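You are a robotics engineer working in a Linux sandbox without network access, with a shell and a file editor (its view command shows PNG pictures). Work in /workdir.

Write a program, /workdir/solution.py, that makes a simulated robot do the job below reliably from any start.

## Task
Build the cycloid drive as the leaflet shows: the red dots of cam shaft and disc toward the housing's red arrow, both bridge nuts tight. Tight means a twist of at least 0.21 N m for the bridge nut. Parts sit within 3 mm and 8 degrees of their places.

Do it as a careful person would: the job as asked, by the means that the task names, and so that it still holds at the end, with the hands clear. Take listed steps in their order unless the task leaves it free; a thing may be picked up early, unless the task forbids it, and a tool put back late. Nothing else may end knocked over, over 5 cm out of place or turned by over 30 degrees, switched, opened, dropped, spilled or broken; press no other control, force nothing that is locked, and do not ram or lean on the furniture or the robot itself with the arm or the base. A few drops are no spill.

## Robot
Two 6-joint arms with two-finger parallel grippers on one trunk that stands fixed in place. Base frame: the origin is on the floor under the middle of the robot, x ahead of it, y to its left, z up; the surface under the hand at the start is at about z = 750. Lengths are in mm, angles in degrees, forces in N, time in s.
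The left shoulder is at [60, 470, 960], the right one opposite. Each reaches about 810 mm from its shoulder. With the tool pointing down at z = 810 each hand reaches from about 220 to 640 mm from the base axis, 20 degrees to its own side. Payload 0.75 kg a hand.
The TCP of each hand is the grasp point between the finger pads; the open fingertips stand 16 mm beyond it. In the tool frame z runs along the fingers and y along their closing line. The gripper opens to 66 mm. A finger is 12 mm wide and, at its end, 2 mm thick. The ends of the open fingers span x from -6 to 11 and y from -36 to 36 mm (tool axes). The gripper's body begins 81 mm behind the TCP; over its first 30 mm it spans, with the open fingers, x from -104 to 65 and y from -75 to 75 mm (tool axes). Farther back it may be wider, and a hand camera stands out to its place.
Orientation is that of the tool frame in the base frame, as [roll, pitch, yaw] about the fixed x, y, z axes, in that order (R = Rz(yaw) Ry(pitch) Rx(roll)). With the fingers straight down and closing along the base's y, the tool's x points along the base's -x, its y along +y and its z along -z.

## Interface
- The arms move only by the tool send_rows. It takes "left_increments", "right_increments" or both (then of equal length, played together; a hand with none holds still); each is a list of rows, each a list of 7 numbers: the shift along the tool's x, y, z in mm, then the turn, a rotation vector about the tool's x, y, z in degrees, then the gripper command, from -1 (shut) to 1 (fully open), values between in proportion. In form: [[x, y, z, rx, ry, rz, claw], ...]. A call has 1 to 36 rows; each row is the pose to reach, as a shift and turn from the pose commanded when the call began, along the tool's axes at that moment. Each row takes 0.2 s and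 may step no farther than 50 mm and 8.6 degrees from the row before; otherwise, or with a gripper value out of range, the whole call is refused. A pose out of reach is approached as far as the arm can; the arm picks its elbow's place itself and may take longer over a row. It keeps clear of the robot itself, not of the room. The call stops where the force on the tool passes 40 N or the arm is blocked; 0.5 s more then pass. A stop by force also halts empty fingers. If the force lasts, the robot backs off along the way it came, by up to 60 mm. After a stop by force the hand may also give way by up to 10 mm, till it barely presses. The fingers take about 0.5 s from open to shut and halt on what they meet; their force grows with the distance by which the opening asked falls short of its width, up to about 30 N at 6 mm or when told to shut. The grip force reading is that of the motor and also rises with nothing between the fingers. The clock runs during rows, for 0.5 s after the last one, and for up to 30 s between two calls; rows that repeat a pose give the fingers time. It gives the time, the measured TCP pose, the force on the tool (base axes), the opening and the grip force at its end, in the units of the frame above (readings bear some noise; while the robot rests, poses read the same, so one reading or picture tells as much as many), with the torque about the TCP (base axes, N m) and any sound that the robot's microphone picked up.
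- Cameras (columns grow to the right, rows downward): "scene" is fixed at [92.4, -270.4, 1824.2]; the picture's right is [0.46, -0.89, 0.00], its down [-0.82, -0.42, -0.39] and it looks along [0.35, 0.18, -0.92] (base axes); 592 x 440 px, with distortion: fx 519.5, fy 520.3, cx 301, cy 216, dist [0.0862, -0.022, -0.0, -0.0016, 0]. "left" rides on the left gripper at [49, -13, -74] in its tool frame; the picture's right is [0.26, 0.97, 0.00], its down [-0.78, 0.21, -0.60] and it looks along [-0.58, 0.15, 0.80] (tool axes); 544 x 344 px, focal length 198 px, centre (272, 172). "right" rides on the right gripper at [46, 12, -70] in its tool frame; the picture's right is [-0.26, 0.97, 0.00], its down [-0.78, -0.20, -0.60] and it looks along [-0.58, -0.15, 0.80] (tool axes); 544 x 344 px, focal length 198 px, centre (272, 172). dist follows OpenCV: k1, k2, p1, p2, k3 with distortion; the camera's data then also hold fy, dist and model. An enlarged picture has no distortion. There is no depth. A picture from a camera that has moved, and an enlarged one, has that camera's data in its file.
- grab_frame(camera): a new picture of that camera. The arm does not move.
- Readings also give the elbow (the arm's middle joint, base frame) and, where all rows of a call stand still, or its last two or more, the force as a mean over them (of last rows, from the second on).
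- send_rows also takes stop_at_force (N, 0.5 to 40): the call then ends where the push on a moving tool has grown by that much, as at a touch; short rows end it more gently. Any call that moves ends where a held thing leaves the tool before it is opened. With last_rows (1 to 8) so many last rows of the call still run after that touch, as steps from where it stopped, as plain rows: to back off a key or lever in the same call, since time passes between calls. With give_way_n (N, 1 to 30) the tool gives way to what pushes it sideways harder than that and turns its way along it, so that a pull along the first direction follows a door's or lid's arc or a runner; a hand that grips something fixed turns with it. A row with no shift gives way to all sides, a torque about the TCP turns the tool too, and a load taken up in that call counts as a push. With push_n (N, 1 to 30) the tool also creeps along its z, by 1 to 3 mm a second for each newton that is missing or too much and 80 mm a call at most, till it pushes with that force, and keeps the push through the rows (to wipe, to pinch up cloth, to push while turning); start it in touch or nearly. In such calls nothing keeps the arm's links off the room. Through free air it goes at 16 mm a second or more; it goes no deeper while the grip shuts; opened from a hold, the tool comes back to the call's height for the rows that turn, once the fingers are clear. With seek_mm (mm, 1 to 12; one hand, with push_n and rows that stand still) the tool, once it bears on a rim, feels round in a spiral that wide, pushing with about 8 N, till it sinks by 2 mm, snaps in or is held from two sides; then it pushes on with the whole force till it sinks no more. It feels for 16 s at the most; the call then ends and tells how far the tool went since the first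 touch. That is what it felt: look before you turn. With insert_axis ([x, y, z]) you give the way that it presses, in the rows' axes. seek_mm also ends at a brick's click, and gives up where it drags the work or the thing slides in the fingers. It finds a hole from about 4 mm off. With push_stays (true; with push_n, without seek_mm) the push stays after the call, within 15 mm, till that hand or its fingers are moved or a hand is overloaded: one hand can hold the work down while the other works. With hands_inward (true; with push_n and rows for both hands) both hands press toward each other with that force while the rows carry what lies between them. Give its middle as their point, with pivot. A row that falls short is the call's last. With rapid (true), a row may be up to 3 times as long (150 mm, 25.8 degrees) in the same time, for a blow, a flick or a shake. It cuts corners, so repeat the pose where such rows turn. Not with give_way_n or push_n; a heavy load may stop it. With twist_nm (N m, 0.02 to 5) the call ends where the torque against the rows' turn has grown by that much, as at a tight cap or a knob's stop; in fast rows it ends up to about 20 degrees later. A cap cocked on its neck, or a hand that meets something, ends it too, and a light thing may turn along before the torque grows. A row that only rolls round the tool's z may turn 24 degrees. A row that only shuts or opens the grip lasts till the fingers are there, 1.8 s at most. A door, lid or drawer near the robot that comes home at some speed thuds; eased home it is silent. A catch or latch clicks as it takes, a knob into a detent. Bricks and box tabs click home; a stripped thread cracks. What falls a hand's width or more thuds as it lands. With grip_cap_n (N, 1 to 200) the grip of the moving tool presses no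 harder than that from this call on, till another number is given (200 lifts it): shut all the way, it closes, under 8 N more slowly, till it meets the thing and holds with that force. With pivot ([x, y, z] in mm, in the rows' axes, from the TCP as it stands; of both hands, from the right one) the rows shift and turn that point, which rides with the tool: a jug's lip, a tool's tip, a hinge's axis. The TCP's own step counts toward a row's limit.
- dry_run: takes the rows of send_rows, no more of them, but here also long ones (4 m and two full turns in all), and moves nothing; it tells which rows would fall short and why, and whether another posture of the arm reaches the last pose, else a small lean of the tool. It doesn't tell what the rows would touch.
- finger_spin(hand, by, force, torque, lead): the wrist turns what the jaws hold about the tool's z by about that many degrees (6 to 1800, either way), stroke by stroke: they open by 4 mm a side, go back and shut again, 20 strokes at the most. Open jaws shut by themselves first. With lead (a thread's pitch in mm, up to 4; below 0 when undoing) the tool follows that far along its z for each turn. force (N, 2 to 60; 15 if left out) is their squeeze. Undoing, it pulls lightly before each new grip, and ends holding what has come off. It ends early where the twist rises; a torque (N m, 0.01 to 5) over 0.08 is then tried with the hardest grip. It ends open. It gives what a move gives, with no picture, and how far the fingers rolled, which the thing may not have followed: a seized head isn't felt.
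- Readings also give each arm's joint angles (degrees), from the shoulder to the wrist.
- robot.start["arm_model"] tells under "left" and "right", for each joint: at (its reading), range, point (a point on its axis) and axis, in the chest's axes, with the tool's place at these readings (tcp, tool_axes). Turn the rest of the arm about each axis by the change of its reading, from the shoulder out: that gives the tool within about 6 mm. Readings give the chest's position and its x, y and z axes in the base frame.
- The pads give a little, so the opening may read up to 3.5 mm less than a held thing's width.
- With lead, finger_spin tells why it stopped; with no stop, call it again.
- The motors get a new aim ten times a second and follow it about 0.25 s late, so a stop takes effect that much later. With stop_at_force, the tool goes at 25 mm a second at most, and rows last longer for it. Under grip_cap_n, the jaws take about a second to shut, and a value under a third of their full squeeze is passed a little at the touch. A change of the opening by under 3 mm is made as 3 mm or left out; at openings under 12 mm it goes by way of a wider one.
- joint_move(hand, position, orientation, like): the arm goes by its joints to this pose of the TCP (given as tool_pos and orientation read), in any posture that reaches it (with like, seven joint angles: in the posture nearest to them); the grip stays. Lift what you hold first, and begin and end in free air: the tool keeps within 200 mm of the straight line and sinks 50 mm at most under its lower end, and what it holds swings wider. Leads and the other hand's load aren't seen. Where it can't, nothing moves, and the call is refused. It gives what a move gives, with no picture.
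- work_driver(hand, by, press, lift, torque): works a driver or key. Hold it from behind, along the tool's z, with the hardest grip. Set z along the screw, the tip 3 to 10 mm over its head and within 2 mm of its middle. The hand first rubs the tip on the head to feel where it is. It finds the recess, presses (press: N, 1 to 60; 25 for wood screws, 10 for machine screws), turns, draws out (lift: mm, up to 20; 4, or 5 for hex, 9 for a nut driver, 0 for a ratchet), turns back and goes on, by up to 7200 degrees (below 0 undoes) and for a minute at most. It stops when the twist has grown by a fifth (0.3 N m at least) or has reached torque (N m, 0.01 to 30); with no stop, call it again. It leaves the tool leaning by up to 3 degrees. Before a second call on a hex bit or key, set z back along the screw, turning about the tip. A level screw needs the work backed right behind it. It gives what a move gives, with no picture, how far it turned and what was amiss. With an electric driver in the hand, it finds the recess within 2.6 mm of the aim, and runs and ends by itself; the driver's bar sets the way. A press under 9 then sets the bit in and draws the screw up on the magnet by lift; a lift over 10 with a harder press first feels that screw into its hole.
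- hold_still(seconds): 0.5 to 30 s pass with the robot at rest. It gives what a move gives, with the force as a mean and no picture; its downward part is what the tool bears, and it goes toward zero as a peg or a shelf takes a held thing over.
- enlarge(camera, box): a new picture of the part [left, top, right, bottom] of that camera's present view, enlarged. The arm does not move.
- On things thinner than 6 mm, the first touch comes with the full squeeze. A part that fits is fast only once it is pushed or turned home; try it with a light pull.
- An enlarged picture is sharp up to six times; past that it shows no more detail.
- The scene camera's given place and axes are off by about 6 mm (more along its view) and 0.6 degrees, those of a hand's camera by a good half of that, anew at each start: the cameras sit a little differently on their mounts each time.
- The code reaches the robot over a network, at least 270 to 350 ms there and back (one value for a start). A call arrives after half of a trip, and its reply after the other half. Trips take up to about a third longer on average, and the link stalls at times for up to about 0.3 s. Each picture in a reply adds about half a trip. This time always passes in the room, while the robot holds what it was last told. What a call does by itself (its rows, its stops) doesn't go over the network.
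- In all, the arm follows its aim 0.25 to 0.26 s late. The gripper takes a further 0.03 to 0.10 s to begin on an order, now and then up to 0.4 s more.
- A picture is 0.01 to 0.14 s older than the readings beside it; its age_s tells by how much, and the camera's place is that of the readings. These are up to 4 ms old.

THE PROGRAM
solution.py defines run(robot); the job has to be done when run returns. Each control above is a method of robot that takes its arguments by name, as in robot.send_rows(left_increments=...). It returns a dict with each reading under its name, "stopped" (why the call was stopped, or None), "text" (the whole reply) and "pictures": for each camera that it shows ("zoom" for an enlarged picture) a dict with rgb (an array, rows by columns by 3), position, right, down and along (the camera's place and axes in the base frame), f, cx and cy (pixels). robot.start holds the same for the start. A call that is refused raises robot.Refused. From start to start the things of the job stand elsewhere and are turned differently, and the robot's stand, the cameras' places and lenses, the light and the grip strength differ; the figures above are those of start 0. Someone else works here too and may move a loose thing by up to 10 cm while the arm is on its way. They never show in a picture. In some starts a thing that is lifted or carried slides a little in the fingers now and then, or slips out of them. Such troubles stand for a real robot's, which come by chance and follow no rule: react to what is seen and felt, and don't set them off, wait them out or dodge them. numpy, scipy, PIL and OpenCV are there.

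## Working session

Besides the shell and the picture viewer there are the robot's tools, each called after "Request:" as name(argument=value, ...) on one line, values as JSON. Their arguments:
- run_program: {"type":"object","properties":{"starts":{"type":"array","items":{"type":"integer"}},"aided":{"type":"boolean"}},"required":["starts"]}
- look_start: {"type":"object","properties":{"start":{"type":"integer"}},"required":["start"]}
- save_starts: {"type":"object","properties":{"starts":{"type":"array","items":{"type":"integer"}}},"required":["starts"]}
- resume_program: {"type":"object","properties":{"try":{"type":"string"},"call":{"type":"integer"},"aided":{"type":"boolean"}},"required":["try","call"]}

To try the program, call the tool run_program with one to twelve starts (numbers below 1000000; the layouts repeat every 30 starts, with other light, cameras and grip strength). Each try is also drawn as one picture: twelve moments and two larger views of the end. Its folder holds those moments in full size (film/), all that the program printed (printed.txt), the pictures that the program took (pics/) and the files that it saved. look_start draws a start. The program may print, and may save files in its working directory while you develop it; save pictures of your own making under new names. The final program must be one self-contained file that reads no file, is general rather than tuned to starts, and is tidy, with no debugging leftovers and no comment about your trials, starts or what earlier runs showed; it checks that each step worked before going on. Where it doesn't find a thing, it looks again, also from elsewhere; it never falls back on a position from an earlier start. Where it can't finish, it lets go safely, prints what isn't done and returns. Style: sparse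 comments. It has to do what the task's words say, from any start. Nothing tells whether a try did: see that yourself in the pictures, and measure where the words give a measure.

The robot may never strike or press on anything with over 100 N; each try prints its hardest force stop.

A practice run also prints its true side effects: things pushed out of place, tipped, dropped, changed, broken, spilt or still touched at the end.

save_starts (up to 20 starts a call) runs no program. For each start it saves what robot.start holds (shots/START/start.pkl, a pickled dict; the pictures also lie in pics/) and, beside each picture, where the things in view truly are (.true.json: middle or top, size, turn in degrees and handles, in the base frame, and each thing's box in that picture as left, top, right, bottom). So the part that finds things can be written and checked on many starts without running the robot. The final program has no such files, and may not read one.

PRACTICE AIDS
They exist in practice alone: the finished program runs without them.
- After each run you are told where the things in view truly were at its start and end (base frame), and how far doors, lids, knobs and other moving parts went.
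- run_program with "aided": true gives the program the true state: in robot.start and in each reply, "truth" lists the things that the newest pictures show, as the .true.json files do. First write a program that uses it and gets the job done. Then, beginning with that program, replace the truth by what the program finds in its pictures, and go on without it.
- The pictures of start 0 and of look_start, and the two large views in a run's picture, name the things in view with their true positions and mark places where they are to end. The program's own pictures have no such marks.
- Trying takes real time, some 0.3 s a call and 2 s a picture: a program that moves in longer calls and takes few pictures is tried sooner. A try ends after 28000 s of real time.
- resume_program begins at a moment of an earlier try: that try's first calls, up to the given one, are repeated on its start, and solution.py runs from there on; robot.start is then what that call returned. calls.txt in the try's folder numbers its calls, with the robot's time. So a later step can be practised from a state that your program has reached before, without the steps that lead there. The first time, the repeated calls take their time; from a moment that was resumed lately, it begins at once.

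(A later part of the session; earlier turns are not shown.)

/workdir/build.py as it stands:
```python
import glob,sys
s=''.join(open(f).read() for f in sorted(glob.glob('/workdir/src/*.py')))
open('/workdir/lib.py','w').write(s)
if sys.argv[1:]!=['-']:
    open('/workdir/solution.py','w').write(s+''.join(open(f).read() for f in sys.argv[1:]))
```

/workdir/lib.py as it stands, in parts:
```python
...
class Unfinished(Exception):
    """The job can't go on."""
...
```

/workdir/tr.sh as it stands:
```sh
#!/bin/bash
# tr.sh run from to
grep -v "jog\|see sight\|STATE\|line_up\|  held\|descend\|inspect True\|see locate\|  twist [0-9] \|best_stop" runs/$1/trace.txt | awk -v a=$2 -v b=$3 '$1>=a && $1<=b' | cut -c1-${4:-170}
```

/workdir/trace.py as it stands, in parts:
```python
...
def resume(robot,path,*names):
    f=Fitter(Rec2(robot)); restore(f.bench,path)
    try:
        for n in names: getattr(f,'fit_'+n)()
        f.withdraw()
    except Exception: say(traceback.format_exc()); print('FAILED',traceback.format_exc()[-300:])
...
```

```bash
cd /workdir && cat src/80_job.py src/90_run.py
```

```text
# ---------------------------------------------------------------- handling parts

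RETRIES = np.r_[np.zeros((2, 3)), polar(1.0, np.arange(3) * 120 * DEG)]
THREAD, PITCH, STROKE = 6.0, 1.0, -300 * DEG
SNUG_TWIST, TIGHT_TWIST, FIRM_TWIST = 0.12, 0.26, 0.32


class Slipped(Exception):
    """The part is no longer held as it was."""


def sits(part, pose):
    return (pose is not None and norm((pose - part.pose)[:2, 3]) < 2.8 and (pose - part.pose)[2, 3] < 2.8
            and lean(pose) < 6 * DEG)


def tight(twists):
    """Whether these readings, which hold some friction of the wrist, show a nut to be tight."""
    first, second, third = sorted(twists + [0, 0, 0], reverse=True)[:3]
    return (first + second) / 2 > FIRM_TWIST or third > TIGHT_TWIST


class Hands:
    """The moves that pick up, put down, insert and turn parts."""

    def __init__(self, robot):
        self.bench = Bench(robot)
        self.lost = {}

    def descend(self, arm, pose, point, rises):
        """Lowers a point of the tool to these heights above where the pose has it, and gives the last miss."""
        arm.go([raised(arm, pose, rises[0])], 12)
        return [arm.steer(shift(Z * rise) @ pose, point) for rise in rises[1:]][-1]

    def grip(self, arm, thing, hold, part=None):
        """Shuts the fingers on a loose thing, or on a fitted part, where a last look shows it. Gives its pose."""
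        bench, kind, width, part = self.bench, thing.kind, thing.width, part or thing
        bench.use(arm)
        tool = thing.pose @ hold
        roomy = bench.terrain(part).headroom(tool, finger_points(width + ROOMY), 3) > 0.3
        arm.set_opening(width + (ROOMY if roomy else SNUG))
        over = thing.corners[:, 2].max() - carry(tool, finger_points(width))[:, 2].min()
        arm.failures.append(tool)
        travel(arm, bench.terrain(), raised(arm, tool, over + 20))
        seen = Thing(kind, thing.pose, np.array([4, 4, 1.5]), np.array([1.5, 1.5, 3]) * DEG)
        fit = sharpen(seen, arm.picture(box_around(thing.middle, kind.span / 2 + 9)), bench.bodies(part), 9)
        if fit.score < min(0.45, kind.least - 0.04) or norm(seen.middle - thing.middle) > 9:
            return None
        for _ in range(3):
            miss = self.descend(arm, seen.pose @ hold, PAD, (max(over + 3, 14), 6, 1))
            if norm(miss) > 1.5:
                miss = arm.steer(seen.pose @ hold, PAD)
            if norm(miss) < 2.5:
                break
        if norm(miss) < 4.5:
            arm.open_to(0)
        if not width - 4.5 < arm.opening < width + 2.5:
            self.release(arm, width + (ROOMY if roomy else SNUG))
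            return None
        arm.failures.pop()
        return seen.pose

    def release(self, arm, opening):
        arm.load = None
        with contextlib.suppress(Stopped):
            arm.open_to(opening)
            arm.go([raised(arm, arm.tool, 15), raised(arm, arm.tool, 42)], (8, 20))

    def pick(self, thing, grip):
        arm, thing.pose, thing.width = grip.arm, grip.pose, grip.width
        pose = self.grip(arm, thing, grip.hold)
        self.bench.loose.remove(thing)
        if pose is None:
            self.lost[thing.kind] = thing
            return
        held = inverse(arm.tool) @ pose
        pad = carry(held @ grip.hold, PAD)
        if thing.kind.rolls and abs(held[1, 2]) < 0.7:
            held = shift(pad) @ turn(np.cross(held[:3, 2], unit(held[:3, 2] * (1 - Y)))) @ shift(-pad) @ held
        arm.load = Thing(thing.kind, shift(-Y * pad) @ held)
        arm.load.width, arm.load.origin = grip.width, pose
        if thing.kind is BRIDGE:
            self.bench.blocked.append((Shape().slab(32, 60, -RAILS, 0), thing.pose))

    def feel(self, arm):
        """Makes sure that the fingers still hold their part."""
        if arm.opening < arm.load.width - 4.5:
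            self.lost[arm.load.kind], arm.load = Thing(arm.load.kind, arm.tool @ arm.load.pose), None
            raise Slipped

    def inspect(self, arm, others=()):
        """Measures how the part lies in the fingers. Tells whether that is as thought, or None if it isn't seen."""
        self.feel(arm)
        load, was = arm.load, arm.load.pose
        box = box_around(load.middle, min(load.kind.span / 2, 45) + 2, -12, 12)
        view = arm.picture(carry(arm.tool, box)).seen_from(arm.mount)
        view.screens = [(finger_solids(load.width + 1), inverse(arm.mount))]
        fit = fit_held(load, view, [(shape, inverse(arm.tool) @ pose) for shape, pose in others])
        if fit and fit.score > (0.6 if others else 0.48):
            load.pose = fit.pose
            return norm(load.pose[:3, 3] - was[:3, 3]) < 4 and norm(load.pose[:3, 2] - was[:3, 2]) < 4 * DEG

    def held_as_thought(self, arm):
        verdict = self.inspect(arm)
        if verdict is None:
            raise Slipped
        return verdict

    def height(self, arm, target):
        """How far the held part is above the target."""
        self.feel(arm)
        return (arm.tool @ arm.load.pose)[2, 3] - target[2, 3]

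    def set_down(self, arm, pose, blind=False):
        bench, load = self.bench, arm.load
        thing = Thing(load.kind, pose)
        settle(thing, bench.ground())
        arm.failures.append(thing.pose @ inverse(load.pose))
        travel(arm, bench.terrain(), raised(arm, arm.failures[-1], 25))
        if not blind and not self.held_as_thought(arm):
            arm.failures.pop()
            return
        bench.blocked.append((Shape().rod(25, 0, 40), upright(thing.pose, TABLE)))
        self.descend(arm, thing.pose @ inverse(load.pose), load.pose[:3, 3], (12, 4, 0, -3))
        if self.height(arm, thing.pose) > 5 and not blind:
            raise Slipped
        bench.blocked.pop()
        arm.failures.pop()
        thing.pose = arm.tool @ load.pose
        settle(thing, bench.ground())
        bench.loose.append(thing)
        self.release(arm, load.width + 22)

    def tumble(self, arm):
        """Lowers the held part onto an edge, and draws the fingers out from under it."""
        bench, load = self.bench, arm.load
        thing = Thing(load.kind, arm.tool @ load.pose)
        pose = best_tumble(bench.terrain(), arm, bench.free_spots(thing))
        arm.failures.append(pose @ inverse(load.pose))
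        travel(arm, bench.terrain(), raised(arm, arm.failures[-1], 25))
        self.descend(arm, arm.failures[-1], load.pose[:3, 3], (12, 4, 0, -1))
        self.lost[load.kind], arm.load = Thing(load.kind, pose), None
        arm.open_to(load.width + ROOMY)
        arm.go([raised(arm, arm.tool @ shift(-Z * back), 2) for back in (20, 45, 70)], 4)

    def wiggle(self, arm):
        """Circles the fingertips a little, pressing a little more."""
        angle = np.arange(1, 25) * np.pi / 4
        size, circle = np.sin(angle / 6) * DEG, np.zeros((24, 6))
        circle[:, 1] = np.minimum(angle, 6) * 0.04 * DEG
        circle[:, 3:] = size[:, None] * np.c_[0.8 * np.cos(angle), 0.8 * np.sin(angle), 2 * np.sin(angle / 2)]
        arm.send(list(arm.aim + circle))

    def centre_bridge(self, arm, pose):
        """Lines the bridge up with the end of the shaft, which shows through its middle hole."""
        for _ in range(3):
            end, aim = Thing(SHAFT_END, pose, np.array([2, 2, 0.05]), 0.1 * DEG), arm.aim
            view = arm.picture(box_around(end.middle, 12))
            view.screens = []
            if sharpen(end, view, reach=3).score > 0.5:
                arm.line_up(end.pose @ inverse(arm.load.pose), arm.load.pose[:3, 3])
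            if arm.aim is aim:
                return

    def enter(self, arm, target, gate, depth=2.5):
        """Brings the held part through a gate above the target. Tells whether it went in."""
        mouth = shift(Z * gate) @ target @ inverse(arm.load.pose)
        arm.go([raised(arm, mouth, 13)], 12)
        arm.line_up(mouth, arm.load.pose[:3, 3])
        if arm.load.kind is BRIDGE:
            self.centre_bridge(arm, mouth @ arm.load.pose)
        arm.sink(self.height(arm, target) - gate + depth + 2)
        if self.height(arm, target) > gate - depth:
            arm.sink(2.5)
        if self.height(arm, target) > gate - depth:
            self.wiggle(arm)
        return self.height(arm, target) < gate - depth

    def press(self, arm, target):
        """Pushes the held part down to the target. Tells whether it got there."""
        tool, rises = target @ inverse(arm.load.pose), np.arange(self.height(arm, target), 0, -6)[1:]
        arm.go([raised(arm, tool, rise) for rise in [*rises, -3]], 3, onward=True)
        if self.height(arm, target) > 2.5:
            arm.steer(shift(Z * -3) @ tool, arm.load.pose[:3, 3])
        if self.height(arm, target) > 2.5:
            self.wiggle(arm)
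        return self.height(arm, target) < 3

    def mesh(self, arm, target):
        """Turns the flange on the shaft bit by bit, till its pins drop into the disc's holes."""
        for spin in sorted(np.arange(-40, 46, 5) * DEG, key=abs)[1:]:
            turned = target @ turn(Z * spin)
            joints = raised(arm, turned @ inverse(arm.load.pose), 11)
            if arm.leeway(joints) > -3 * DEG:
                arm.go([raised(arm, arm.tool, 6), joints], 10)
                if self.press(arm, turned):
                    return True
        return False

    def level(self, arm, others, limit):
        self.inspect(arm, others)
        return lean(arm.tool @ arm.load.pose) < limit

    def seat(self, arm, target, seat, housing):
        """Takes the held part through its gates and down to the target. Tells whether it is seen to be there."""
        others = [(HOUSING.shape, housing)] + [part.body for part in self.bench.assembly(housing)]
        if not all(self.enter(arm, target, gate) for gate in seat.gates):
            return False
        if arm.load.kind is BRIDGE:
            arm.sink(max(0.0, self.height(arm, target) - seat.gates[0] + 7))
            if not self.level(arm, others, 2.8 * DEG):
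                arm.go([raised(arm, target @ inverse(arm.load.pose), seat.gates[0] + 5)], 4)
                return False
        return ((self.press(arm, target) or arm.load.kind is FLANGE and self.mesh(arm, target))
                and self.level(arm, others, 7 * DEG) and (self.height(arm, target) < 3 or self.press(arm, target)))

    def start_thread(self, arm, target, turns):
        """Turns the held nut onto its stud, and tells whether it then withstands a light pull."""
        self.enter(arm, target, STUD - NUT_LEVEL)
        if self.height(arm, target) < THREAD + 1.8:
            arm.follow(arm.course(shift(Z * (THREAD - 4)) @ target @ turns @ inverse(arm.load.pose)))
        before = self.height(arm, target)
        arm.go([raised(arm, arm.tool, 8)], 4)
        return self.height(arm, target) < min(before + 4, THREAD + 4.5)

    def insert(self, arm, pose, seat):
        """Takes the held part to this pose in the housing's frame. Gives the housing's pose if it got there."""
        bench, load, kind = self.bench, arm.load, arm.load.kind
        if kind is NUT:
            grips = np.array([turn(Z * spin) for spin in SPINS]) @ inverse(load.pose)
            _, hold, turns = best_turn(bench.terrain(), Thing(NUT, bench.housing.pose @ pose), STROKE, [arm], grips)
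            pose = pose @ hold @ load.pose
        arm.failures.append(bench.housing.pose @ pose @ inverse(load.pose))
        for offset in RETRIES:
            tool = bench.housing.pose @ pose @ inverse(load.pose)
            over = CLUTTER + 14 - carry(tool, hull_points(arm))[:, 2].min()
            travel(arm, bench.terrain(), raised(arm, tool, max(over, seat.gates[0] + 25)))
            if not self.held_as_thought(arm):
                arm.failures.pop()
                return None
            housing = bench.sight_housing(arm, 65 if kind.radius < 20 and kind is not NUT else 90)
            if housing is None:
                return None
            target = housing @ shift(offset) @ pose
            if self.start_thread(arm, target, turns) if kind is NUT else self.seat(arm, target, seat, housing):
                arm.failures.pop()
                return housing

    def locate(self, part, housing=None):
        """Where looks show a part that should be in its seat, in the housing's frame; None if they don't."""
        bench, kind, pose = self.bench, part.kind, None
        for bearing in (None, 0, 70, -70):
            arm = bench.busy
            if bearing is not None:
                bench.face(arm, carry(bench.housing.pose, part.middle), 170, bearing, 20)
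            if bearing is not None or housing is None:
                housing = bench.sight_housing(arm, 75)
            if housing is None:
                continue
            others = [(HOUSING.shape, housing)] + [other.body for other in bench.assembly(housing, part)]
            view = arm.picture(box_around(carry(housing, part.middle), kind.span / 2 + 5))
            spins = np.outer((0, 12, -12, 24, -24, 36, -36) if kind is SHAFT else (0,), Z * DEG)
            guesses = [Thing(kind, housing @ part.pose @ turn(Z * yaw), np.array([1, 1, 2.5]), np.array([2, 2, 10]) * DEG)
                       for yaw in np.arange(5 if kind is SHAFT and part is bench.fitted[-1] else 1) * 72 * DEG]
            score, seen = max(((sharpen(guess, view, others, 3, turns=spins).score, inverse(housing) @ guess.pose)
                               for guess in guesses), key=lambda item: item[0])
            if score > (0.45 if kind is SHAFT else 0.58) and (seen - part.pose)[2, 3] > -4.5:
                pose = seen
                if sits(part, pose):
                    part.pose = standing(part.pose[:3, 3], yaw_of(pose))
                    break
        return pose

    def measure(self, part):
        """Corrects a fitted part's turn by a look at it, and tells whether it is in its seat."""
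        return sits(part, self.locate(part))

    def grip_to_turn(self, part, angle):
        """Grips a fitted part. Gives the arm, and the tool's poses for turning it toward that angle."""
        bench = self.bench
        for _ in range(4):
            thing = Thing(part.kind, bench.housing.pose @ part.pose)
            arms = sorted(bench.arms, key=lambda arm: arm is not bench.busy)
            arm, hold, turns = best_turn(bench.terrain(part), thing, angle, arms, np.concatenate(holds(part.kind)[:13]))
            pose = self.grip(arm, thing, hold, part)
            if pose is not None:
                return arm, upright(pose, thing.pose[2, 3]) @ turns @ hold
            self.measure(part)
        raise Unfinished(f"the fitted {part.kind.name} can't be gripped")

    def twist(self, part, angle):
        """Turns a fitted part about its axis, as far toward that angle as one grip allows."""
        arm, tools = self.grip_to_turn(part, angle)
        motions = tools @ inverse(tools[0])
        arm.follow(arm.course(motions @ arm.tool)[1:])
        part.pose = part.pose @ turn(turn_of(motions[-1]))
        self.release(arm, part.kind.width + SNUG + 2)

    def stroke(self, arm, tools, twists):
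        """Turns the held nut through these poses, in short steps once it bears. Tells whether it went all the way."""
        aims, count, bears = arm.course(shift(-1.2 * Z) @ tools)[1:], 1, False
        while len(aims) and not tight(twists) and arm.opening > NUT.width - 2.5:
            arm.follow(aims[:count])
            twists.append(arm.twist)
            bears |= arm.twist > SNUG_TWIST
            aims, count = aims[count:], 1 if bears and max(twists[-3:]) > SNUG_TWIST else 3
        if bears:
            arm.unwind()
        return not len(aims)

    def grip_again(self, arm, tools):
        """Turns the open fingers back round the nut and shuts them. Tells whether they hold it."""
        arm.follow(arm.course(tools[::-1]))
        if norm(arm.tool[:3, 3] - tools[0, :3, 3]) > 2.5:
            self.descend(arm, tools[0], Z * TIP, (12, 6, 1))
        arm.open_to(0)
        return abs(arm.opening - NUT.width + 1) < 3

    def screw_down(self, nut):
        """Turns a started nut, stroke by stroke, and tells whether it got tight and is down on the bridge."""
        arm, turned, twists = None, 0.0, []
        while not tight(twists) and turned < 2 * THREAD:
            if arm is None:
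                arm, tools = self.grip_to_turn(nut, STROKE)
            whole, sink = self.stroke(arm, tools, twists), (len(tools) - 1) * NOTCH / (2 * np.pi) * PITCH
            fall = shift(-Z * np.clip(nut.pose[2, 3] - PLATE - NUT_LEVEL, 0, THREAD if tight(twists) else sink))
            nut.pose, tools, turned = fall @ nut.pose, fall @ tools, turned + sink
            arm.open_to(NUT.width + 13)
            if tight(twists) or turned >= 2 * THREAD or not (whole and self.grip_again(arm, tools)):
                arm = self.release(arm, NUT.width + 13)
        return tight(twists) and self.measure(nut)


# ---------------------------------------------------------------- the job

class Fitter(Hands):
    """The leaflet's steps. Each can be called again, and goes on from where the work stands."""

    plan = None

    def fitted(self, kind):
        return [part for part in self.bench.fitted if part.kind is kind]

    def fetch(self, kind, seats):
        """Picks up the part of this kind that is easiest to bring to a seat."""
        bench = self.bench
        if not any(thing.kind is kind for thing in bench.loose):
            bench.search(kind)
        things, ground = [thing for thing in bench.loose if thing.kind is kind], bench.ground()
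        things = [thing for thing in things if ground.height(thing.middle) > TABLE + MAT_HEIGHT + 1] or things
        for detours in (False, True):
            self.plan = Plan(bench, min(things, key=lambda thing: abs(thing.pose[2, 2])), seats, detours)
            cost, thing = min(((self.plan.best_grip(thing).cost, thing) for thing in things), key=lambda item: item[0])
            if cost < 7:
                break
        if kind is not PIN or cost == np.inf or lies(thing.pose):
            if not bench.study(thing):
                bench.loose.remove(thing)
                self.lost[kind] = thing
                return
            self.plan = Plan(bench, thing, seats, True)
        self.pick(thing, self.choose_grip(thing))

    def choose_grip(self, thing):
        for _ in range(40):
            grip = self.plan.any_grip(thing)
            if grip.cost == np.inf:
                break
            self.bench.use(grip.arm)
            grip.arm.set_opening(grip.width + ROOMY)
            if grip.arm.may_reach(grip.pose @ grip.hold):
                return grip
            grip.arm.barred.append(grip.pose @ grip.hold)
        raise Unfinished(f"no grip suits the {thing.kind.name}")

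    def replan(self, arm, seats):
        thing = copy.copy(arm.load)
        thing.pose = arm.tool @ thing.pose
        return Plan(self.bench, thing, seats, True)

    def deliver(self, arm, seats):
        """Takes the held part to a seat, or to a spot where it can be gripped better."""
        self.feel(arm)
        bench, kind, held = self.bench, arm.load.kind, (arm, inverse(arm.load.pose), arm.load.width)
        plan, self.plan = self.plan, None
        if plan is None or plan.best_stop(*held)[0] > 9:
            plan = self.replan(arm, seats)
        cost, pose, seat = plan.best_stop(*held)
        if cost == np.inf:
            self.put_aside(arm)
            return
        if seat is None:
            self.set_down(arm, pose)
            return
        housing = self.insert(arm, inverse(plan.housing) @ pose, seat)
        if housing is None:
            return
        thing = Thing(kind, arm.tool @ arm.load.pose)
        self.release(arm, arm.load.width + SNUG + 2)
        fitted, pose = self.confirm(thing, seat, housing if kind is PIN else None)
        if pose is None:
            self.lost[kind] = thing
        elif not fitted:
            bench.loose.append(Thing(kind, bench.housing.pose @ pose))

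    def confirm(self, thing, seat, housing=None):
        """Looks for a part in a seat, and counts it as fitted if it is home. Gives that, and the pose seen."""
        part = Thing(thing.kind, standing(seat.pose[:3, 3] + Z * (THREAD - 0.5) * (thing.kind is NUT),
                                          yaw_of(inverse(self.bench.housing.pose) @ thing.pose)))
        self.bench.fitted.append(part)
        pose = self.locate(part, housing)
        if not sits(part, pose):
            self.bench.fitted.remove(part)
        return sits(part, pose), pose

    def recover(self, thing, seats):
        """Looks for a lost part where it last was: in a seat there, and then all around."""
        for seat in seats:
            near = norm((carry(self.bench.housing.pose, seat.pose[:3, 3]) - thing.middle)[:2]) < 12
            if near and self.confirm(thing, seat)[0]:
                return
        self.bench.search_near(thing.kind, thing.middle)

    def install(self, kind, seats):
        """Brings a part of this kind to each of the seats."""
        bench, doubts = self.bench, 0
        for _ in range(32 + 8 * len(seats)):
            free = [seat for seat in seats
                    if all(norm(part.pose[:2, 3] - seat.pose[:2, 3]) > 5 for part in self.fitted(kind))]
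            if not free:
                return
            try:
                if kind in self.lost:
                    self.recover(self.lost.pop(kind), free)
                elif not bench.busy.load:
                    self.fetch(kind, free)
                elif doubts > 2:
                    self.put_aside(bench.busy)
                else:
                    self.deliver(bench.busy, free)
            except (Stopped, Slipped):
                doubts += 1
            doubts *= bool(bench.busy.load)
        raise Unfinished(f"the {kind.name} could not be fitted")

    def put_aside(self, arm):
        self.feel(arm)
        plan = self.replan(arm, [])
        for drop in (2, 6, 12):
            cost, pose, _ = plan.best_stop(arm, inverse(arm.load.pose), arm.load.width, drop)
            if cost < np.inf:
                self.set_down(arm, pose, blind=True)
                return
        self.tumble(arm)

    def take_off(self, part):
        arm, tools = self.grip_to_turn(part, NOTCH)
        self.bench.fitted.remove(part)
        arm.load = Thing(part.kind, inverse(arm.tool) @ self.bench.housing.pose @ part.pose)
        self.put_aside(arm)

    def cam_error(self):
        shaft, = self.fitted(SHAFT)
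        if not self.measure(shaft):
            raise Unfinished("the cam shaft is not in its place")
        return yaw_of(shaft.pose)

    def point_cam(self, tolerance):
        for attempt in range(8):
            error = self.cam_error()
            if abs(error) < tolerance + attempt * 0.4 * DEG:
                return
            self.twist(*self.fitted(SHAFT), -error)
        raise Unfinished("the cam's dot does not point to the arrow")

    def fit_pins(self):
        self.install(PIN, [Seat(hole - 8 * Z, 0, (8,)) for hole in RING])

    def fit_shaft(self):
        self.install(SHAFT, [Seat(-CAM_FOOT * Z, 0, (CAM_FOOT,))])
        self.point_cam(5 * DEG)

    def fit_bush(self):
        self.install(BUSH, [Seat(ECCENTRIC * X, 0, (SHAFT_TOP - CAM_FOOT, CAM_TOP - CAM_FOOT))])
        self.point_cam(5 * DEG)

    def fit_disc(self):
        self.install(DISC, [Seat(ECCENTRIC * X, 0, (19.2,))])

    def fit_flange(self):
        for _ in range(4):
            for flange in self.fitted(FLANGE):
                self.take_off(flange)
            self.point_cam(2.5 * DEG)
            self.install(FLANGE, [Seat(2.7 * Z, 0, (SHAFT_TOP - CAM_FOOT - 20,))])
            if abs(self.cam_error()) < 6.5 * DEG:
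                return
        raise Unfinished("the cam turns away from the arrow under the flange")

    def fit_bridge(self):
        self.install(BRIDGE, [Seat(BRIDGE_LEVEL * Z, 0, (STUD - BRIDGE_LEVEL,))])

    def tighten(self, nut):
        for _ in range(4):
            with contextlib.suppress(Stopped):
                if self.screw_down(nut):
                    return
        raise Unfinished("a bridge nut does not get tight")

    def fit_nuts(self):
        self.install(NUT, [Seat(post + NUT_LEVEL * Z, 0, (STUD - NUT_LEVEL,)) for post in POSTS])
        first, second = self.fitted(NUT)
        for nut in (second, first, second):
            self.tighten(nut)

    def withdraw(self):
        """Puts down what a hand still holds, and clears the work."""
        bench = self.bench
        arm = bench.busy or bench.arms[0]
        for _ in range(3):
            with contextlib.suppress(Unfinished, Stopped, Slipped, arm.robot.Refused):
                if arm.load:
                    self.put_aside(arm)
        with contextlib.suppress(Stopped, arm.robot.Refused):
            travel(arm, bench.terrain(), bench.rest_joints(arm))


def run(robot):
    fitter = Fitter(robot)
    steps = [("finding the parts", fitter.bench.survey), ("the ring pins", fitter.fit_pins),
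             ("the cam shaft", fitter.fit_shaft), ("the bush", fitter.fit_bush), ("the disc", fitter.fit_disc),
             ("the flange", fitter.fit_flange), ("the bridge", fitter.fit_bridge), ("the nuts", fitter.fit_nuts)]
    stops = 0
    while steps:
        try:
            steps[0][1]()
            steps, stops = steps[1:], 0
        except (Stopped, Slipped, Unfinished, robot.Refused) as trouble:
            stops += 1
            if stops > 4 or isinstance(trouble, Unfinished):
                print(f"Not done: {', '.join(name for name, _ in steps)}; {trouble}.")
                break
    fitter.withdraw()
    if not steps:
        print("The drive is built and both nuts are tight.")
```

```bash
cd /workdir && cat src/70_plan.py src/60_bench.py
```

```text
# ---------------------------------------------------------------- choosing grips

TILTS = np.r_[0, np.outer((7, 14, 21, 30, 38, 45, 52, 62, 74, 90), (1, -1)).ravel()] * DEG
SPINS = np.arange(24) * 15 * DEG
SNUG, ROOMY = 7.0, 16.0
NOTCH = 7.5 * DEG


Grip = collections.namedtuple("Grip", "cost arm hold pose width")


def pinches(point, axes, depth, across=PAD_X):
    """Tool poses with these axes, whose fingertips reach past the point by depth."""
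    return compose(axes, point - across * axes[..., 0] - (TIP - np.asarray(depth))[..., None] * axes[..., 2])


def round_holds(point, tilts, phase, across=PAD_X):
    depth = np.interp(np.arcsin(np.abs(np.sin(tilts))), (45 * DEG, 90 * DEG), (0.7, 3.5))
    return pinches(point, pointing_down(phase + SPINS, tilts[:, None]), depth[:, None], across)


def holds(kind, phase=0.0):
    """Tool poses in the part's frame that hold it, by tilt and spin."""
    tilts = TILTS[np.abs(TILTS) < (91 if kind.rolls else 31) * DEG]
    if kind is NUT:
        from_below = round_holds(Z * 9.5, tilts[np.abs(tilts) < 56 * DEG] + np.pi, phase)
        return np.concatenate([round_holds(Z * kind.level, tilts, phase, 1.2), from_below])
    return round_holds(Z * kind.level, tilts, phase)


def makeshifts(kind, phase):
    """Other holds, with their widths, for a part that rolls and lies where the usual ones can't get at it."""
    tilts = np.arange(-140, 141, 10) * DEG
    if kind is SHAFT:
        cam = np.array([ECCENTRIC, 0, (CAM_FOOT + CAM_TOP) / 2])
        return [(18, round_holds(cam, tilts, phase))] + [(10, round_holds(Z * z, tilts, phase)) for z in (35, 42, 51)]
    endwise = pointing_down(phase + SPINS, np.pi / 2) @ about(2, np.array([[1], [-1]]) * np.pi / 2)
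    return [(kind.height, pinches(kind.middle, endwise, 2.0))] + [
        (kind.width, round_holds(Z * z, tilts, phase)) for z in (kind.level, kind.height - 4)]


def back_holds(kind):
    """The width and the slanting holds for a part on its back: by two pins, or between the bore and a lobe."""
    tilts = np.array([[-45], [55]]) * DEG
    if kind is FLANGE:
        yaws, width, spots = np.arange(4) * 90 + 22.5, 47.2, [(-17.5, 0, 33.5)]
    else:
        yaws, width, spots = np.arange(8) * 45 + 22.5, 29.0, [(8.5, side * 26.8, 16.5) for side in (1, -1)]
    axes = pointing_down(np.where(tilts < 0, np.pi, 0), tilts)
    grips = np.concatenate([pinches(np.array(spot), axes, np.zeros((2, 1))) for spot in spots])
    return width, (kind.flip @ compose(about(2, yaws * DEG), np.zeros(3)) @ grips).reshape(-1, 4, 4)


def tilt_of(holds):
    return np.arccos(np.clip(-holds[..., 2, 2], -1, 1))


def strain(arm, terrain, tools, width, rise, steepest=56 * DEG):
    """How ill each tool pose suits the arm and the room; infinite where it can't be taken from rise above."""
    joints = arm.joints_for(tools)
    leeway = np.minimum(arm.leeway(joints), arm.leeway(arm.joints_for(shift(Z * rise) @ tools)) + 3 * DEG)
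    cost, good = np.full(leeway.shape, np.inf), (leeway > 0) & (tilt_of(tools) < steepest)
    tools, joints, leeway = tools[good], joints[good], leeway[good]
    swept = np.r_[finger_points(width + SNUG), finger_points(width if width > 20 else 0)[::4]]
    snug, roomy, body = (terrain.headroom(tools, points, margin) for points, margin in (
        (swept, 1), (finger_points(width + ROOMY), 4), (BODY_POINTS, 12)))
    cost[good] = (np.where((snug > 0.3) & (body > 4), 0, np.inf) + 3 * (roomy < 0.3) + 2 * (body < 14)
                  + 2 * np.maximum(1 - leeway / (8 * DEG), 0) + (tilt_of(tools) / (35 * DEG)) ** 2
                  + (36 * DEG / joints[:, 2]) ** 3 + np.abs(joints[:, 3]) / (90 * DEG)
                  + np.abs(joints[:, 5]) / (240 * DEG))
    for poses, fee, angle in (arm.failures, 3, 25 * DEG), (arm.barred, np.inf, 8 * DEG):
        for pose in poses:
            cost[good] += np.where((np.linalg.norm(tools[:, :3, 3] - pose[:3, 3], axis=1) < 20)
                                   & ((tools[:, :3, :3] * pose[:3, :3]).sum((1, 2)) > 1 + 2 * np.cos(angle)), fee, 0)
    return cost


def best_turn(terrain, thing, angle, arms, grips):
    """The arm and the hold that turn the thing well toward that angle in one grip, and the turns on the way."""
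    turns = np.array([turn(Z * spin) for spin in np.linspace(0, angle, int(abs(angle) / NOTCH) + 2)])
    repeats, options = (len(turns) - 1) / np.arange(1, len(turns)), []
    for rank, arm in enumerate(arms):
        cost = strain(arm, terrain, thing.pose @ turns[:, None] @ grips, thing.kind.width, 25)
        cost = np.maximum.accumulate(cost)[1:] + (tilt_of(grips) / (12 * DEG)) ** 2 + 4 * repeats[:, None] + rank
        last, hold = np.unravel_index(cost.argmin(), cost.shape)
        options.append((cost.min(), arm, grips[hold], turns[:last + 2]))
    cost, *best = min(options, key=lambda item: item[0])
    if cost == np.inf:
        raise Unfinished(f"no grip can turn the {thing.kind.name}")
    return best


def best_tumble(terrain, arm, spots):
    """The pose in which to let go of a part that can't be set down squarely, so that it falls little or upright."""
    kind, tilts = arm.load.kind, np.arange(-68, 69, 4) * DEG
    axes = compose(pointing_down(SPINS[::2], tilts[:, None]).reshape(-1, 3, 3) @ arm.load.pose[:3, :3], np.zeros(3))
    poses = np.array([shift(spot) for spot in spots])[:, None] @ np.array([kind.resting(pose) for pose in axes])
    leans = np.arccos(np.clip(poses[..., 2, 2], -1, 1))
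    cost = strain(arm, terrain, shift(2 * Z) @ poses @ inverse(arm.load.pose), arm.load.width, 20, 69 * DEG)
    cost += (np.abs(leans - np.pi / 2) if kind.rolls else np.maximum(leans, 66 * DEG)) / (2 * DEG)
    if cost.min() == np.inf:
        raise Unfinished(f"the {kind.name} can't be put down anywhere")
    return poses[np.unravel_index(cost.argmin(), cost.shape)]


class Seat:
    """A part's final pose in the housing's frame, and the heights above it at which the part meets others."""

    def __init__(self, position, yaw, gates):
        self.pose, self.gates = standing(position + Z * PLATE, yaw), gates


class Plan:
    """The least strain with which each grip brings a part to a seat, by way of stops where it is put down."""

    def __init__(self, bench, thing, seats, detours):
        self.bench, self.kind, self.terrain = bench, thing.kind, bench.terrain(thing)
        kind, up = thing.kind, thing.pose[2, :3]
        self.holds = holds(kind, heading(up) if kind is SHAFT and norm(up[:2]) > 0.5 else 0.0)
        self.rise, self.housing = max([seat.gates[0] for seat in seats], default=0) + 14, bench.housing.pose
        stops = [(self.housing @ seat.pose, 0, seat) for seat in seats]
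        if detours:
            spots = bench.free_spots(thing)
            stops += [(shift(spot), 25 if kind is SHAFT else 4, None) for spot in spots]
            if kind.rolls and (up[2] < 0.7 or not seats):
                flat = kind.resting(ON_SIDE)
                stops += [(standing(spot, yaw) @ flat, 8, None) for spot in spots[::3] for yaw in SPINS[::3]]
            if kind is NUT and up[2] < -0.7:
                stops += [(shift(spot) @ kind.flip, 4, None) for spot in spots[::3]]
        if thing.origin is not None:
            stops.append((thing.origin, 40, None))
        if not stops:
            raise Unfinished(f"there is no room for the {kind.name}")
        nodes = []
        for pose, fee, seat in stops:
            table = self.table(self.terrain, pose, self.rise if seat else 20)
            if seat and kind is NUT:
                table = np.max([np.roll(table, k, -1) for k in range(6)], 0)
            for k, spin in enumerate(SPINS):
                wrong = abs(wrap(spin, kind.period)) if kind.period else 0
                value = np.inf if not seat else 0 if wrong < DEG else 3 + wrong if kind is SHAFT else np.inf
                if not seat or value < np.inf:
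                    nodes.append((pose @ turn(Z * spin), np.roll(table, -k, -1), fee, value, seat))
        self.poses, costs, self.fees, self.values, self.seats = (np.array(column) for column in zip(*nodes))
        self.seated = np.array([seat is not None for seat in self.seats])
        awkward = self.seated[:, None, None, None] * (tilt_of(self.holds) / kind.slant) ** 2
        for _ in range(4 if detours else 1):
            self.onward = (costs + awkward + (self.fees + self.values)[:, None, None, None]).min(0)
            self.values = np.where(self.seated, self.values, (costs + self.onward).min((1, 2, 3)))

    def table(self, terrain, pose, rise):
        cost = np.array([strain(arm, terrain, pose @ self.holds, self.kind.width, rise) for arm in self.bench.arms])
        if self.kind is BRIDGE:
            cost[..., np.abs(np.cos(SPINS)) > 0.01] = np.inf
        return cost

    def either_end(self, thing):
        poses = [thing.pose] + [thing.pose @ self.kind.flip] * self.kind.reversible
        return [pose @ turn(Z * heading(pose[2])) if self.kind.reversible and lies(pose) else pose for pose in poses]

    def best_grip(self, thing):
        """How to pick the thing up. The grip's pose is the thing's, with the end up that suits."""
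        terrain, options = self.bench.terrain(thing), []
        for pose in self.either_end(thing):
            cost = self.table(terrain, pose, 20) + self.onward
            side, *hold = np.unravel_index(cost.argmin(), cost.shape)
            options.append(Grip(cost.min(), self.bench.arms[side], self.holds[tuple(hold)], pose, self.kind.width))
        return min(options, key=lambda grip: grip.cost)

    def any_grip(self, thing):
        """The best grip, or a makeshift if that one is poor. A skewed grip turns the thing as the fingers shut."""
        terrain, options = self.bench.terrain(thing), [self.best_grip(thing)]
        if self.kind in (DISC, FLANGE) and thing.pose[2, 2] < 0:
            width, grips = back_holds(self.kind)
            for arm in self.bench.arms:
                cost = strain(arm, terrain, thing.pose @ grips, width, 20)
                options.append(Grip(cost.min(), arm, grips[cost.argmin()], thing.pose, width))
        for skews, poor in ((0,), 20), ((20, -20), 100):
            if min(grip.cost for grip in options) < poor or not self.kind.rolls:
                break
            for arm, pose, skew in itertools.product(self.bench.arms, self.either_end(thing), skews):
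                for width, others in makeshifts(self.kind, heading(pose[2])):
                    others = others.reshape(-1, 4, 4)
                    pads = carry(pose, others[:, :3, :3] @ PAD + others[:, :3, 3])
                    tools = compose(about(2, skew * DEG), pads - pads @ about(2, skew * DEG).T) @ pose @ others
                    cost = strain(arm, terrain, tools, width, 20) + 6
                    options += [Grip(cost[k] + self.best_stop(arm, others[k], width)[0], arm, inverse(pose) @ tools[k],
                                     pose, width) for k in np.argsort(cost)[:2] if cost[k] < np.inf]
        return min(options, key=lambda grip: grip.cost)

    def best_stop(self, arm, hold, width, drop=2.0):
        """Where to take a part in this hold: the cost, a pose, and its seat if it is one."""
        cost = self.fees + self.seated * (tilt_of(hold) / self.kind.slant) ** 2 + np.minimum(
            self.values, np.where(self.seated, np.inf, 100))
        for which, lift, rise in ((self.seated, 0, self.rise), (~self.seated, drop, 20)):
            cost[which] += strain(arm, self.terrain, shift(Z * lift) @ self.poses[which] @ hold, width, rise)
        return cost.min(), self.poses[cost.argmin()], self.seats[cost.argmin()]


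# ---------------------------------------------------------------- what is on the table

KIT = {BRIDGE: 1, DISC: 1, FLANGE: 1, NUT: 2, BUSH: 1, STAND: 1, SHAFT: 1, PIN: 9}
LOOK_ALIKES = [(BRIDGE,), (DISC,), (FLANGE,), (BUSH, NUT), (STAND,), (SHAFT,), (PIN,)]


class Unfinished(Exception):
    """The job can't go on."""


class Bench:
    """Where everything is, and the looking that it takes to know it.

    Loose things have poses in the room, fitted ones in the housing's frame.
    """

    def __init__(self, robot):
        self.arms = [Arm(robot, "left"), Arm(robot, "right")]
        self.busy = None
        self.housing, self.mats, self.loose, self.fitted = None, [], [], []
        self.sightings, self.blocked, self.extent = [], [], None

    def assembly(self, pose=None, without=None):
        pose = self.housing.pose if pose is None else pose
        return [Thing(part.kind, pose @ part.pose) for part in self.fitted if part is not without]

    def things(self, without=None):
        fixed = [self.housing] + self.assembly(without=without) if self.housing else []
        return fixed + [thing for thing in self.loose if thing is not without]

    def bodies(self, without=None):
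        mats = [(mat.shape, shift(-1.5 * Z) @ mat.pose) for mat in self.mats]
        return [OWN_FRAME] + mats + [thing.body for thing in self.things(without)]

    def ground(self):
        return Terrain([thing.body for thing in self.mats + [self.housing] + self.assembly()])

    def terrain(self, without=None):
        if self.extent is None:
            return Terrain([], 505)
        corners = np.concatenate([self.extent] + [thing.corners for thing in self.mats + self.things()])
        low, high = self.extent = np.array([corners.min(0), corners.max(0)])
        bodies = [mat.body for mat in self.mats] + self.blocked + self.bodies(without)
        return Terrain(bodies, high[0] + 15, (low[1] - 90, high[1] + 90))

    def nearest(self, point):
        return min(self.arms, key=lambda arm: norm(point - arm.linkage.shoulder))

    def rest_joints(self, arm):
        return arm.joints_for(compose(pointing_down(0.0, 0.0), np.array([320, 480 * arm.sign, 985])))

    def use(self, arm):
        """Makes way for this arm by parking the other."""
        if self.busy not in (None, arm):
            travel(self.busy, self.terrain(), self.rest_joints(self.busy))
        self.busy = arm

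    def face(self, arm, point, distance, bearing, slant):
        """Brings the camera before the point, if it can. The bearing counts from the arm's own direction."""
        self.use(arm)
        if not arm.load:
            arm.set_opening(FULL_OPENING)
        terrain, way = self.terrain(), slanted(heading(point - arm.linkage.shoulder) + bearing * DEG, slant * DEG)
        joints = viewpoint(arm, terrain, point, distance, way)
        if joints is not None:
            with contextlib.suppress(Stopped):
                travel(arm, terrain, joints)
                return True
        return False

    def look(self, arm, point, distance, bearing, slant, reach):
        """A view of what is within reach of the point, or None."""
        return arm.picture(box_around(point, reach)) if self.face(arm, point, distance, bearing, slant) else None

    def sweep(self, area, bearings):
        """Views that together show the area once from each bearing."""
        views, points = [], ground_points(*area, 20) + Z * MAT_HEIGHT
        owners = np.array([self.nearest(point).sign for point in points])
        for arm in sorted(self.arms, key=lambda other: other is not self.busy):
            for bearing in bearings:
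                left = points[owners == arm.sign]
                while len(left):
                    near = np.linalg.norm(left[:, None] - left, axis=2) < 100
                    if near.sum(1).max() < 6:
                        break
                    gain = near @ near.sum(1) ** -1.0 - np.linalg.norm(left - arm.tool[:3, 3], axis=1) / 2000
                    centre = left[near[gain.argmax()]].mean(0)
                    view = self.look(arm, centre, 260, bearing, 25, 85)
                    done = np.linalg.norm(left - centre, axis=1) <= np.linalg.norm(left - centre, axis=1).min() + 30
                    if view:
                        views.append(view)
                        done |= view.shows(left, [OWN_FRAME], 25) & view.shows(left + Z * 40, border=15)
                    left = left[~done]
        return views

    def calibrate_camera(self, arm):
        for point in (320, 480), (380, 400), (300, 300):
            self.look(arm, np.array([point[0], point[1] * arm.sign, TABLE]), 300, 0, 10, 200)
            arm.open_to(40)
            fit = search_fingers(arm.picture(carry(arm.tool, box_around(np.zeros(3), 34, -12, TIP))))
            if fit and fit.score > 0.45:
                self.sightings.append(Sighting(fit, None, (0.3, 0.2 * DEG)))
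                adjust(self.sightings)
                return

    def find_housing(self):
        points = ground_points(*WORKSPACE + 60, 120) + Z * PLATE
        for point in sorted(points, key=lambda p: norm(p - [370, -70, TABLE])):
            view = self.look(self.nearest(point), point, 290, 0, 10, 110)
            fit = view and search_housing(view, point, 130)
            if fit and fit.score > 0.55 and fit.share > 0.4:
                self.housing = Thing(HOUSING, upright(fit.pose, TABLE))
                self.sightings.append(Sighting(fit, self.housing, (0.5, 0.15 * DEG)))
                adjust(self.sightings)
                return
        raise Unfinished("the housing was not found")

    def calibrate_arm(self, arm):
        """Learns the arm's errors from views of the housing from all around."""
        count = 0
        for bearing, slant, distance in ((0, 20, 240), (70, 30, 190), (140, 25, 190), (-140, 25, 190),
                                         (-70, 40, 190), (0, 50, 200), (0, 5, 160)):
            centre = self.housing.pose[:3, 3] + Z * PLATE
            view = self.look(arm, centre, distance, bearing, slant, 65 if count else 90)
            fit = view and search_housing(view, centre, 60 if count < 3 else 24)
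            if fit and fit.score > 0.55 and fit.share > 0.4:
                self.sightings.append(Sighting(fit, self.housing, (0.5, 0.15 * DEG)))
                adjust(self.sightings)
                count += 1
        return count >= 4

    def survey(self):
        for arm in self.arms:
            arm.jump(self.rest_joints(arm))
        for arm in self.arms:
            self.calibrate_camera(arm)
        self.find_housing()
        for arm in self.arms[::-1]:
            if not self.calibrate_arm(arm):
                self.find_housing()
                self.calibrate_arm(arm)
        views = self.sweep(WORKSPACE, (50, -50))
        self.mats = search_mats(views)
        for mat in self.mats:
            for view in views:
                if view.shows(carry(mat.pose, mat.shape.points)).mean() > 0.15:
                    sharpen(mat, view, [self.housing.body], 5, (1.5, 0.3 * DEG))
            mat.pose = upright(mat.pose, TABLE)
        self.take_stock(views, TABLE + MAT_HEIGHT + 1)
        self.extent = self.housing.corners

    def sight_housing(self, arm, reach):
        """The housing's pose as the arm's camera sees it from where it is; None if it has been moved."""
        view = arm.picture(box_around(self.housing.pose[:3, 3] + Z * PLATE, reach))
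        seen = Thing(HOUSING, self.housing.pose, np.array([3, 3, 0.8]), np.array([0.3, 0.3, 1.5]) * DEG)
        if sharpen(seen, view, [part.body for part in self.assembly()], 7, least=0.5).score <= 0.5:
            return self.follow_housing(arm)
        self.housing.pose = upright(seen.pose, TABLE)
        return seen.pose

    def follow_housing(self, arm):
        was = self.housing.pose
        for bearing in (0, 70, -70, 140):
            view = self.look(arm, was[:3, 3] + Z * PLATE, 280, bearing, 20, 170)
            if not view:
                continue
            found, fits = [], []
            for pose in (was @ turn(Z * yaw) for yaw in np.arange(-60, 61, 4) * DEG):
                found += match(view, HOUSING.shape, [pose], grid(120, 3), 3, [p.body for p in self.assembly(pose)])
            for _, pose in sorted(found, key=lambda item: -item[0])[:6]:
                seen = Thing(HOUSING, pose, np.array([5, 5, 1]), np.array([0.3, 0.3, 4]) * DEG)
                fits.append(sharpen(seen, view, [part.body for part in self.assembly(pose)], 6))
            best = max(fits, key=lambda fit: fit.score * min(1, 4 * fit.share), default=None)
            if best and best.score > 0.55 and best.share > 0.15:
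                self.housing.pose = upright(best.pose, TABLE)
                return
        raise Unfinished("the housing was lost from sight")

    def missing(self, kind):
        held = [arm.load for arm in self.arms if arm.load]
        return KIT[kind] - sum(thing.kind is kind for thing in self.loose + self.fitted + held)

    def collect(self, kinds, views, area, ceiling, askew=False):
        """Adds the missing parts of these kinds that the views show, with a closer look where in doubt."""
        ground, refuted = self.ground(), []
        found = [thing for kind in kinds if self.missing(kind) for thing in search_parts(
            kind, self.missing(kind), views, ground, self.things(), self.bodies(), area, ceiling, askew)]
        for thing in sorted(found, key=lambda guess: -guess.score):
            if thing.score < 0.36 or len(refuted) > 4:
                return
            settle(thing, ground)
            if not self.missing(thing.kind) or any(clash(thing, other) for other in self.things()):
                continue
            plain = thing.score > 0.62 and ground.height(thing.middle) <= TABLE + MAT_HEIGHT + 1
            if plain or self.study(thing) and not any(clash(thing, other) for other in self.things()):
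                self.loose.append(thing)
            else:
                refuted.append(thing)

    def take_stock(self, views, ceiling):
        self.loose = []
        for kinds in LOOK_ALIKES:
            self.collect(kinds, views, WORKSPACE, ceiling)

    def study(self, thing):
        """Looks closely from two sides, and tells whether the thing is there."""
        arm, others, kind = self.nearest(thing.middle), self.bodies(thing), thing.kind
        views = []
        for bearing in (60, -60, 0, 130):
            view = len(views) < 2 and self.look(arm, thing.middle, 170, bearing, 30, kind.span / 2 + 8)
            if view and view.shows(thing.corners, others).mean() > 0.6:
                views.append(view)
        if not views or scrutinise(thing, views, others) < kind.least:
            return False
        if kind.stain in ("warm", "blue") and not any(view.coarse(thing.middle, 1.0).likely(kind, thing.middle[None])
                                                      for view in views):
            return False
        settle(thing, self.ground())
        if kind is FLANGE:
            views = [self.look(arm, carry(thing.pose, Z * 15), 220, bearing, 62, 42) for bearing in (-45, 0, 45)]
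            align_flange(thing, [view for view in views if view], others)
        return True

    def search_near(self, kind, point):
        area = np.clip(point[:2] + [[-150], [150]], WORKSPACE[0] - 10, WORKSPACE[1] + 70)
        views = self.sweep(area, (45, -45))
        for askew in (False, True):
            self.collect([kind], views, area, TABLE + PLATE + NUT_LEVEL + 1, askew)

    def search(self, kind):
        """Finds all loose things anew, from other sides than before, till one of this kind is among them."""
        for bearings in (100, 0), (-100, 30):
            views = self.sweep(WORKSPACE, bearings)
            self.take_stock(views, TABLE + PLATE + 1)
            self.collect([kind], views, WORKSPACE, TABLE + PLATE + NUT_LEVEL + 1, askew=True)
            if any(thing.kind is kind for thing in self.loose):
                return
        raise Unfinished(f"no {kind.name} was found")

    def free_spots(self, thing):
        """Level places with room to put the thing down: some between the arms, and more around the housing."""
        terrain, room = self.terrain(thing), int(thing.kind.span / 2 + 10)
        corners = np.concatenate([other.corners[:, :2] for other in self.mats + [self.housing]])
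        planes, points = ConvexHull(corners).equations, ground_points(*WORKSPACE, 10)
        points[:, 2] = terrain.height(points)
        rim = points[:, None] + polar(room - 4, np.arange(12) * np.pi / 6)
        points = points[((points[:, :2] @ planes[:, :2].T + planes[:, 2]).max(1) < 10)
                        & (terrain.height(rim, 4).max(1) - terrain.height(rim).min(1) < 1)
                        & (terrain.height(points, int(0.7 * room)) < points[:, 2] + 1)
                        & (points[:, 2] < TABLE + MAT_HEIGHT + 1)]
        for other in self.loose:
            if other.kind is SHAFT and other is not thing:
                points = points[np.linalg.norm((points - other.middle)[:, :2], axis=1) > 75]
        spots, shoulders = [], np.array([arm.linkage.shoulder for arm in self.arms])
        while len(points) and len(spots) < 28:
            centres = shoulders if len(spots) < 8 else self.housing.pose[None, :3, 3]
            spots.append(points[np.linalg.norm(points[:, None] - centres, axis=2).max(1).argmin()])
            points = points[np.linalg.norm(points - spots[-1], axis=1) > 45]
        return spots
```

```bash
cd /workdir && ls runs/042_start85 | grep -v jpg | head -50; cat f.sh; ./f.sh 042_start85 490 560 200; sed -n 505,520p runs/042_start85/calls.txt
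```

```text
calls.txt
film
film.png
pics
printed.txt
solution.py
state_bush.pkl
state_f1030.pkl
state_f1067.pkl
state_f1099.pkl
state_f1139.pkl
state_f139.pkl
state_f163.pkl
state_f190.pkl
state_f214.pkl
state_f235.pkl
state_f255.pkl
state_f287.pkl
state_f305.pkl
state_f325.pkl
state_f352.pkl
state_f373.pkl
state_f395.pkl
state_f417.pkl
state_f447.pkl
state_f477.pkl
state_f515.pkl
state_f551.pkl
state_f588.pkl
state_f624.pkl
state_f663.pkl
state_f704.pkl
state_f739.pkl
state_f770.pkl
state_f805.pkl
state_f839.pkl
state_f874.pkl
state_f909.pkl
state_f952.pkl
state_f994.pkl
state_pins.pkl
state_shaft.pkl
trace.txt
#!/bin/bash
# f.sh run from to : recovery-level trace
./tr.sh $1 $2 $3 ${4:-135} | grep -v "enter\|press\|  seat \|insert\|wiggle\|see grip\|collect.*\[\]$\|stroke\|grip_again\|sweep\|  level\|SOUND\|search_near\|align_fl\|flange yaw\|ASTRAY\|  twist"
   493 #255   locate (array([-0.35,  0.17,  0.34]), 0.2) ring pin yaw -119.8 
   493 #255   confirm True
   493 #255   any_grip 1.0 left width 12 at [-0.  0. 16.] hand tilt 7
   508 #263   grip left ring pin [484. 256. 771.] lean 0 tilt 7 [ 0.93 -0.18  1.54  0.   -0.6  -0.07] F[ 3. -0.  4.] op10.8
   554 #287   locate (array([-0.46,  0.17, -0.07]), 0.2) ring pin yaw -119.9 
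   554 #287   confirm True
   554 #287   any_grip 1.4 left width 12 at [-0.  0. 16.] hand tilt 14
505 1016.1 s send_rows
506 1016.5 s enlarge
507 1022.3 s send_rows
508 1026.5 s send_rows
509 1026.9 s enlarge
510 1029.3 s send_rows
511 1029.7 s enlarge
512 1033.7 s send_rows
513 1034.1 s enlarge
514 1036.5 s send_rows
515 1036.9 s enlarge
516 1042.6 s send_rows
517 1047.2 s send_rows
518 1047.5 s enlarge
519 1051.1 s send_rows
520 1051.5 s enlarge
```

```bash
cd /workdir && cat > t14.py <<'EOF'

def set_down_stop(*a): raise Unfinished('stop here')
def run(robot):
    resume(robot,'/workdir/runs/042_start85/state_f515.pkl','disc')
EOF
python3 build.py trace.py t14.py && cat tr.sh && ls runs | tail -3
```

```text
#!/bin/bash
# tr.sh run from to
grep -v "jog\|see sight\|STATE\|line_up\|  held\|descend\|inspect True\|see locate\|  twist [0-9] \|best_stop" runs/$1/trace.txt | awk -v a=$2 -v b=$3 '$1>=a && $1<=b' | cut -c1-${4:-170}
042_start85
042_start86
042_start89
```

Request:
resume_program(try="042_start85", call=515)

```text
start 85: the program ran to its end; ended at 1385 s after 152 calls; force stops 0; side effects: none; picture: runs/043_start85/film.png
truly, at the start (base frame, mm): drive housing middle [387.0, 4.0, 786.0], turned -155.0 degrees; ring pin middle [289.0, 427.0, 756.0], turned 4.0 degrees; ring pin middle [502.0, 395.0, 771.0], turned 67.0 degrees; ring pin middle [326.0, 425.0, 763.0], turned -128.0 degrees; ring pin middle [258.0, 347.0, 756.0], turned 91.0 degrees; ring pin middle [483.0, 264.0, 771.0], turned 25.0 degrees; ring pin middle [346.0, 391.0, 771.0], turned -41.0 degrees; ring pin middle [287.0, 315.0, 771.0], turned -109.0 degrees; ring pin middle [472.0, 419.0, 763.0], turned 68.0 degrees; ring pin middle [281.0, 285.0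, 771.0], turned 17.0 degrees; cam shaft middle [532.0, 269.0, 778.0], turned 3.0 degrees; bronze bush middle [399.0, 156.0, 764.0], turned 128.0 degrees; lobed disc middle [303.0, -184.0, 768.0], turned 59.0 degrees; output flange middle [381.0, -393.0, 779.0], turned 169.0 degrees; bridge plate middle [460.0, -293.0, 770.0], turned -85.0 degrees; bridge nut middle [337.0, 336.0, 765.0], turned -116.0 degrees
truly, at the end (base frame, mm): drive housing middle [387.0, 4.0, 786.0], turned -155.0 degrees; ring pin middle [419.0, -28.0, 781.0], turned 179.0 degrees; ring pin middle [432.0, 0.0, 781.0], turned 46.0 degrees; ring pin middle [368.0, 45.0, 781.0], turned -174.0 degrees; ring pin middle [391.0, -41.0, 781.0], turned 16.0 degrees; ring pin middle [361.0, -33.0, 781.0], turned 20.0 degrees; ring pin middle [424.0, 29.0, 781.0], turned -48.0 degrees; ring pin middle [398.0, 47.0, 781.0], turned -117.0 degrees; ring pin middle [343.0, -8.0, 781.0], turned -29.0 degrees; ring pin middle [346.0, 23.0, 781.0], turned -7.0 degrees; cam shaft middle [386.0, 7.0, 796.0], turned -153.0 degrees; bronze bush middle [386.0, 6.0, 786.0], turned 131.0 degrees; lobed disc middle [425.0, -140.0, 760.0], turned 156.0 degrees; output flange middle [381.0, -396.0, 779.0], turned 169.0 degrees; bridge nut middle [337.0, 336.0, 765.0], turned -116.0 degrees; bridge nut middle [424.0, 340.0, 765.0], turned 71.0 degrees
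FAILED ^^^^^
  File "solution.py", line 2209, in fetch
    self.pick(thing, self.choose_grip(thing))
                     ~~~~~~~~~~~~~~~~^^^^^^^
  File "solution.py", line 2221, in choose_grip
    raise Unfinished(f"no grip suits the {thing.kind.name}")
<run_path>.Unfinished: no grip suits the lobed disc
```

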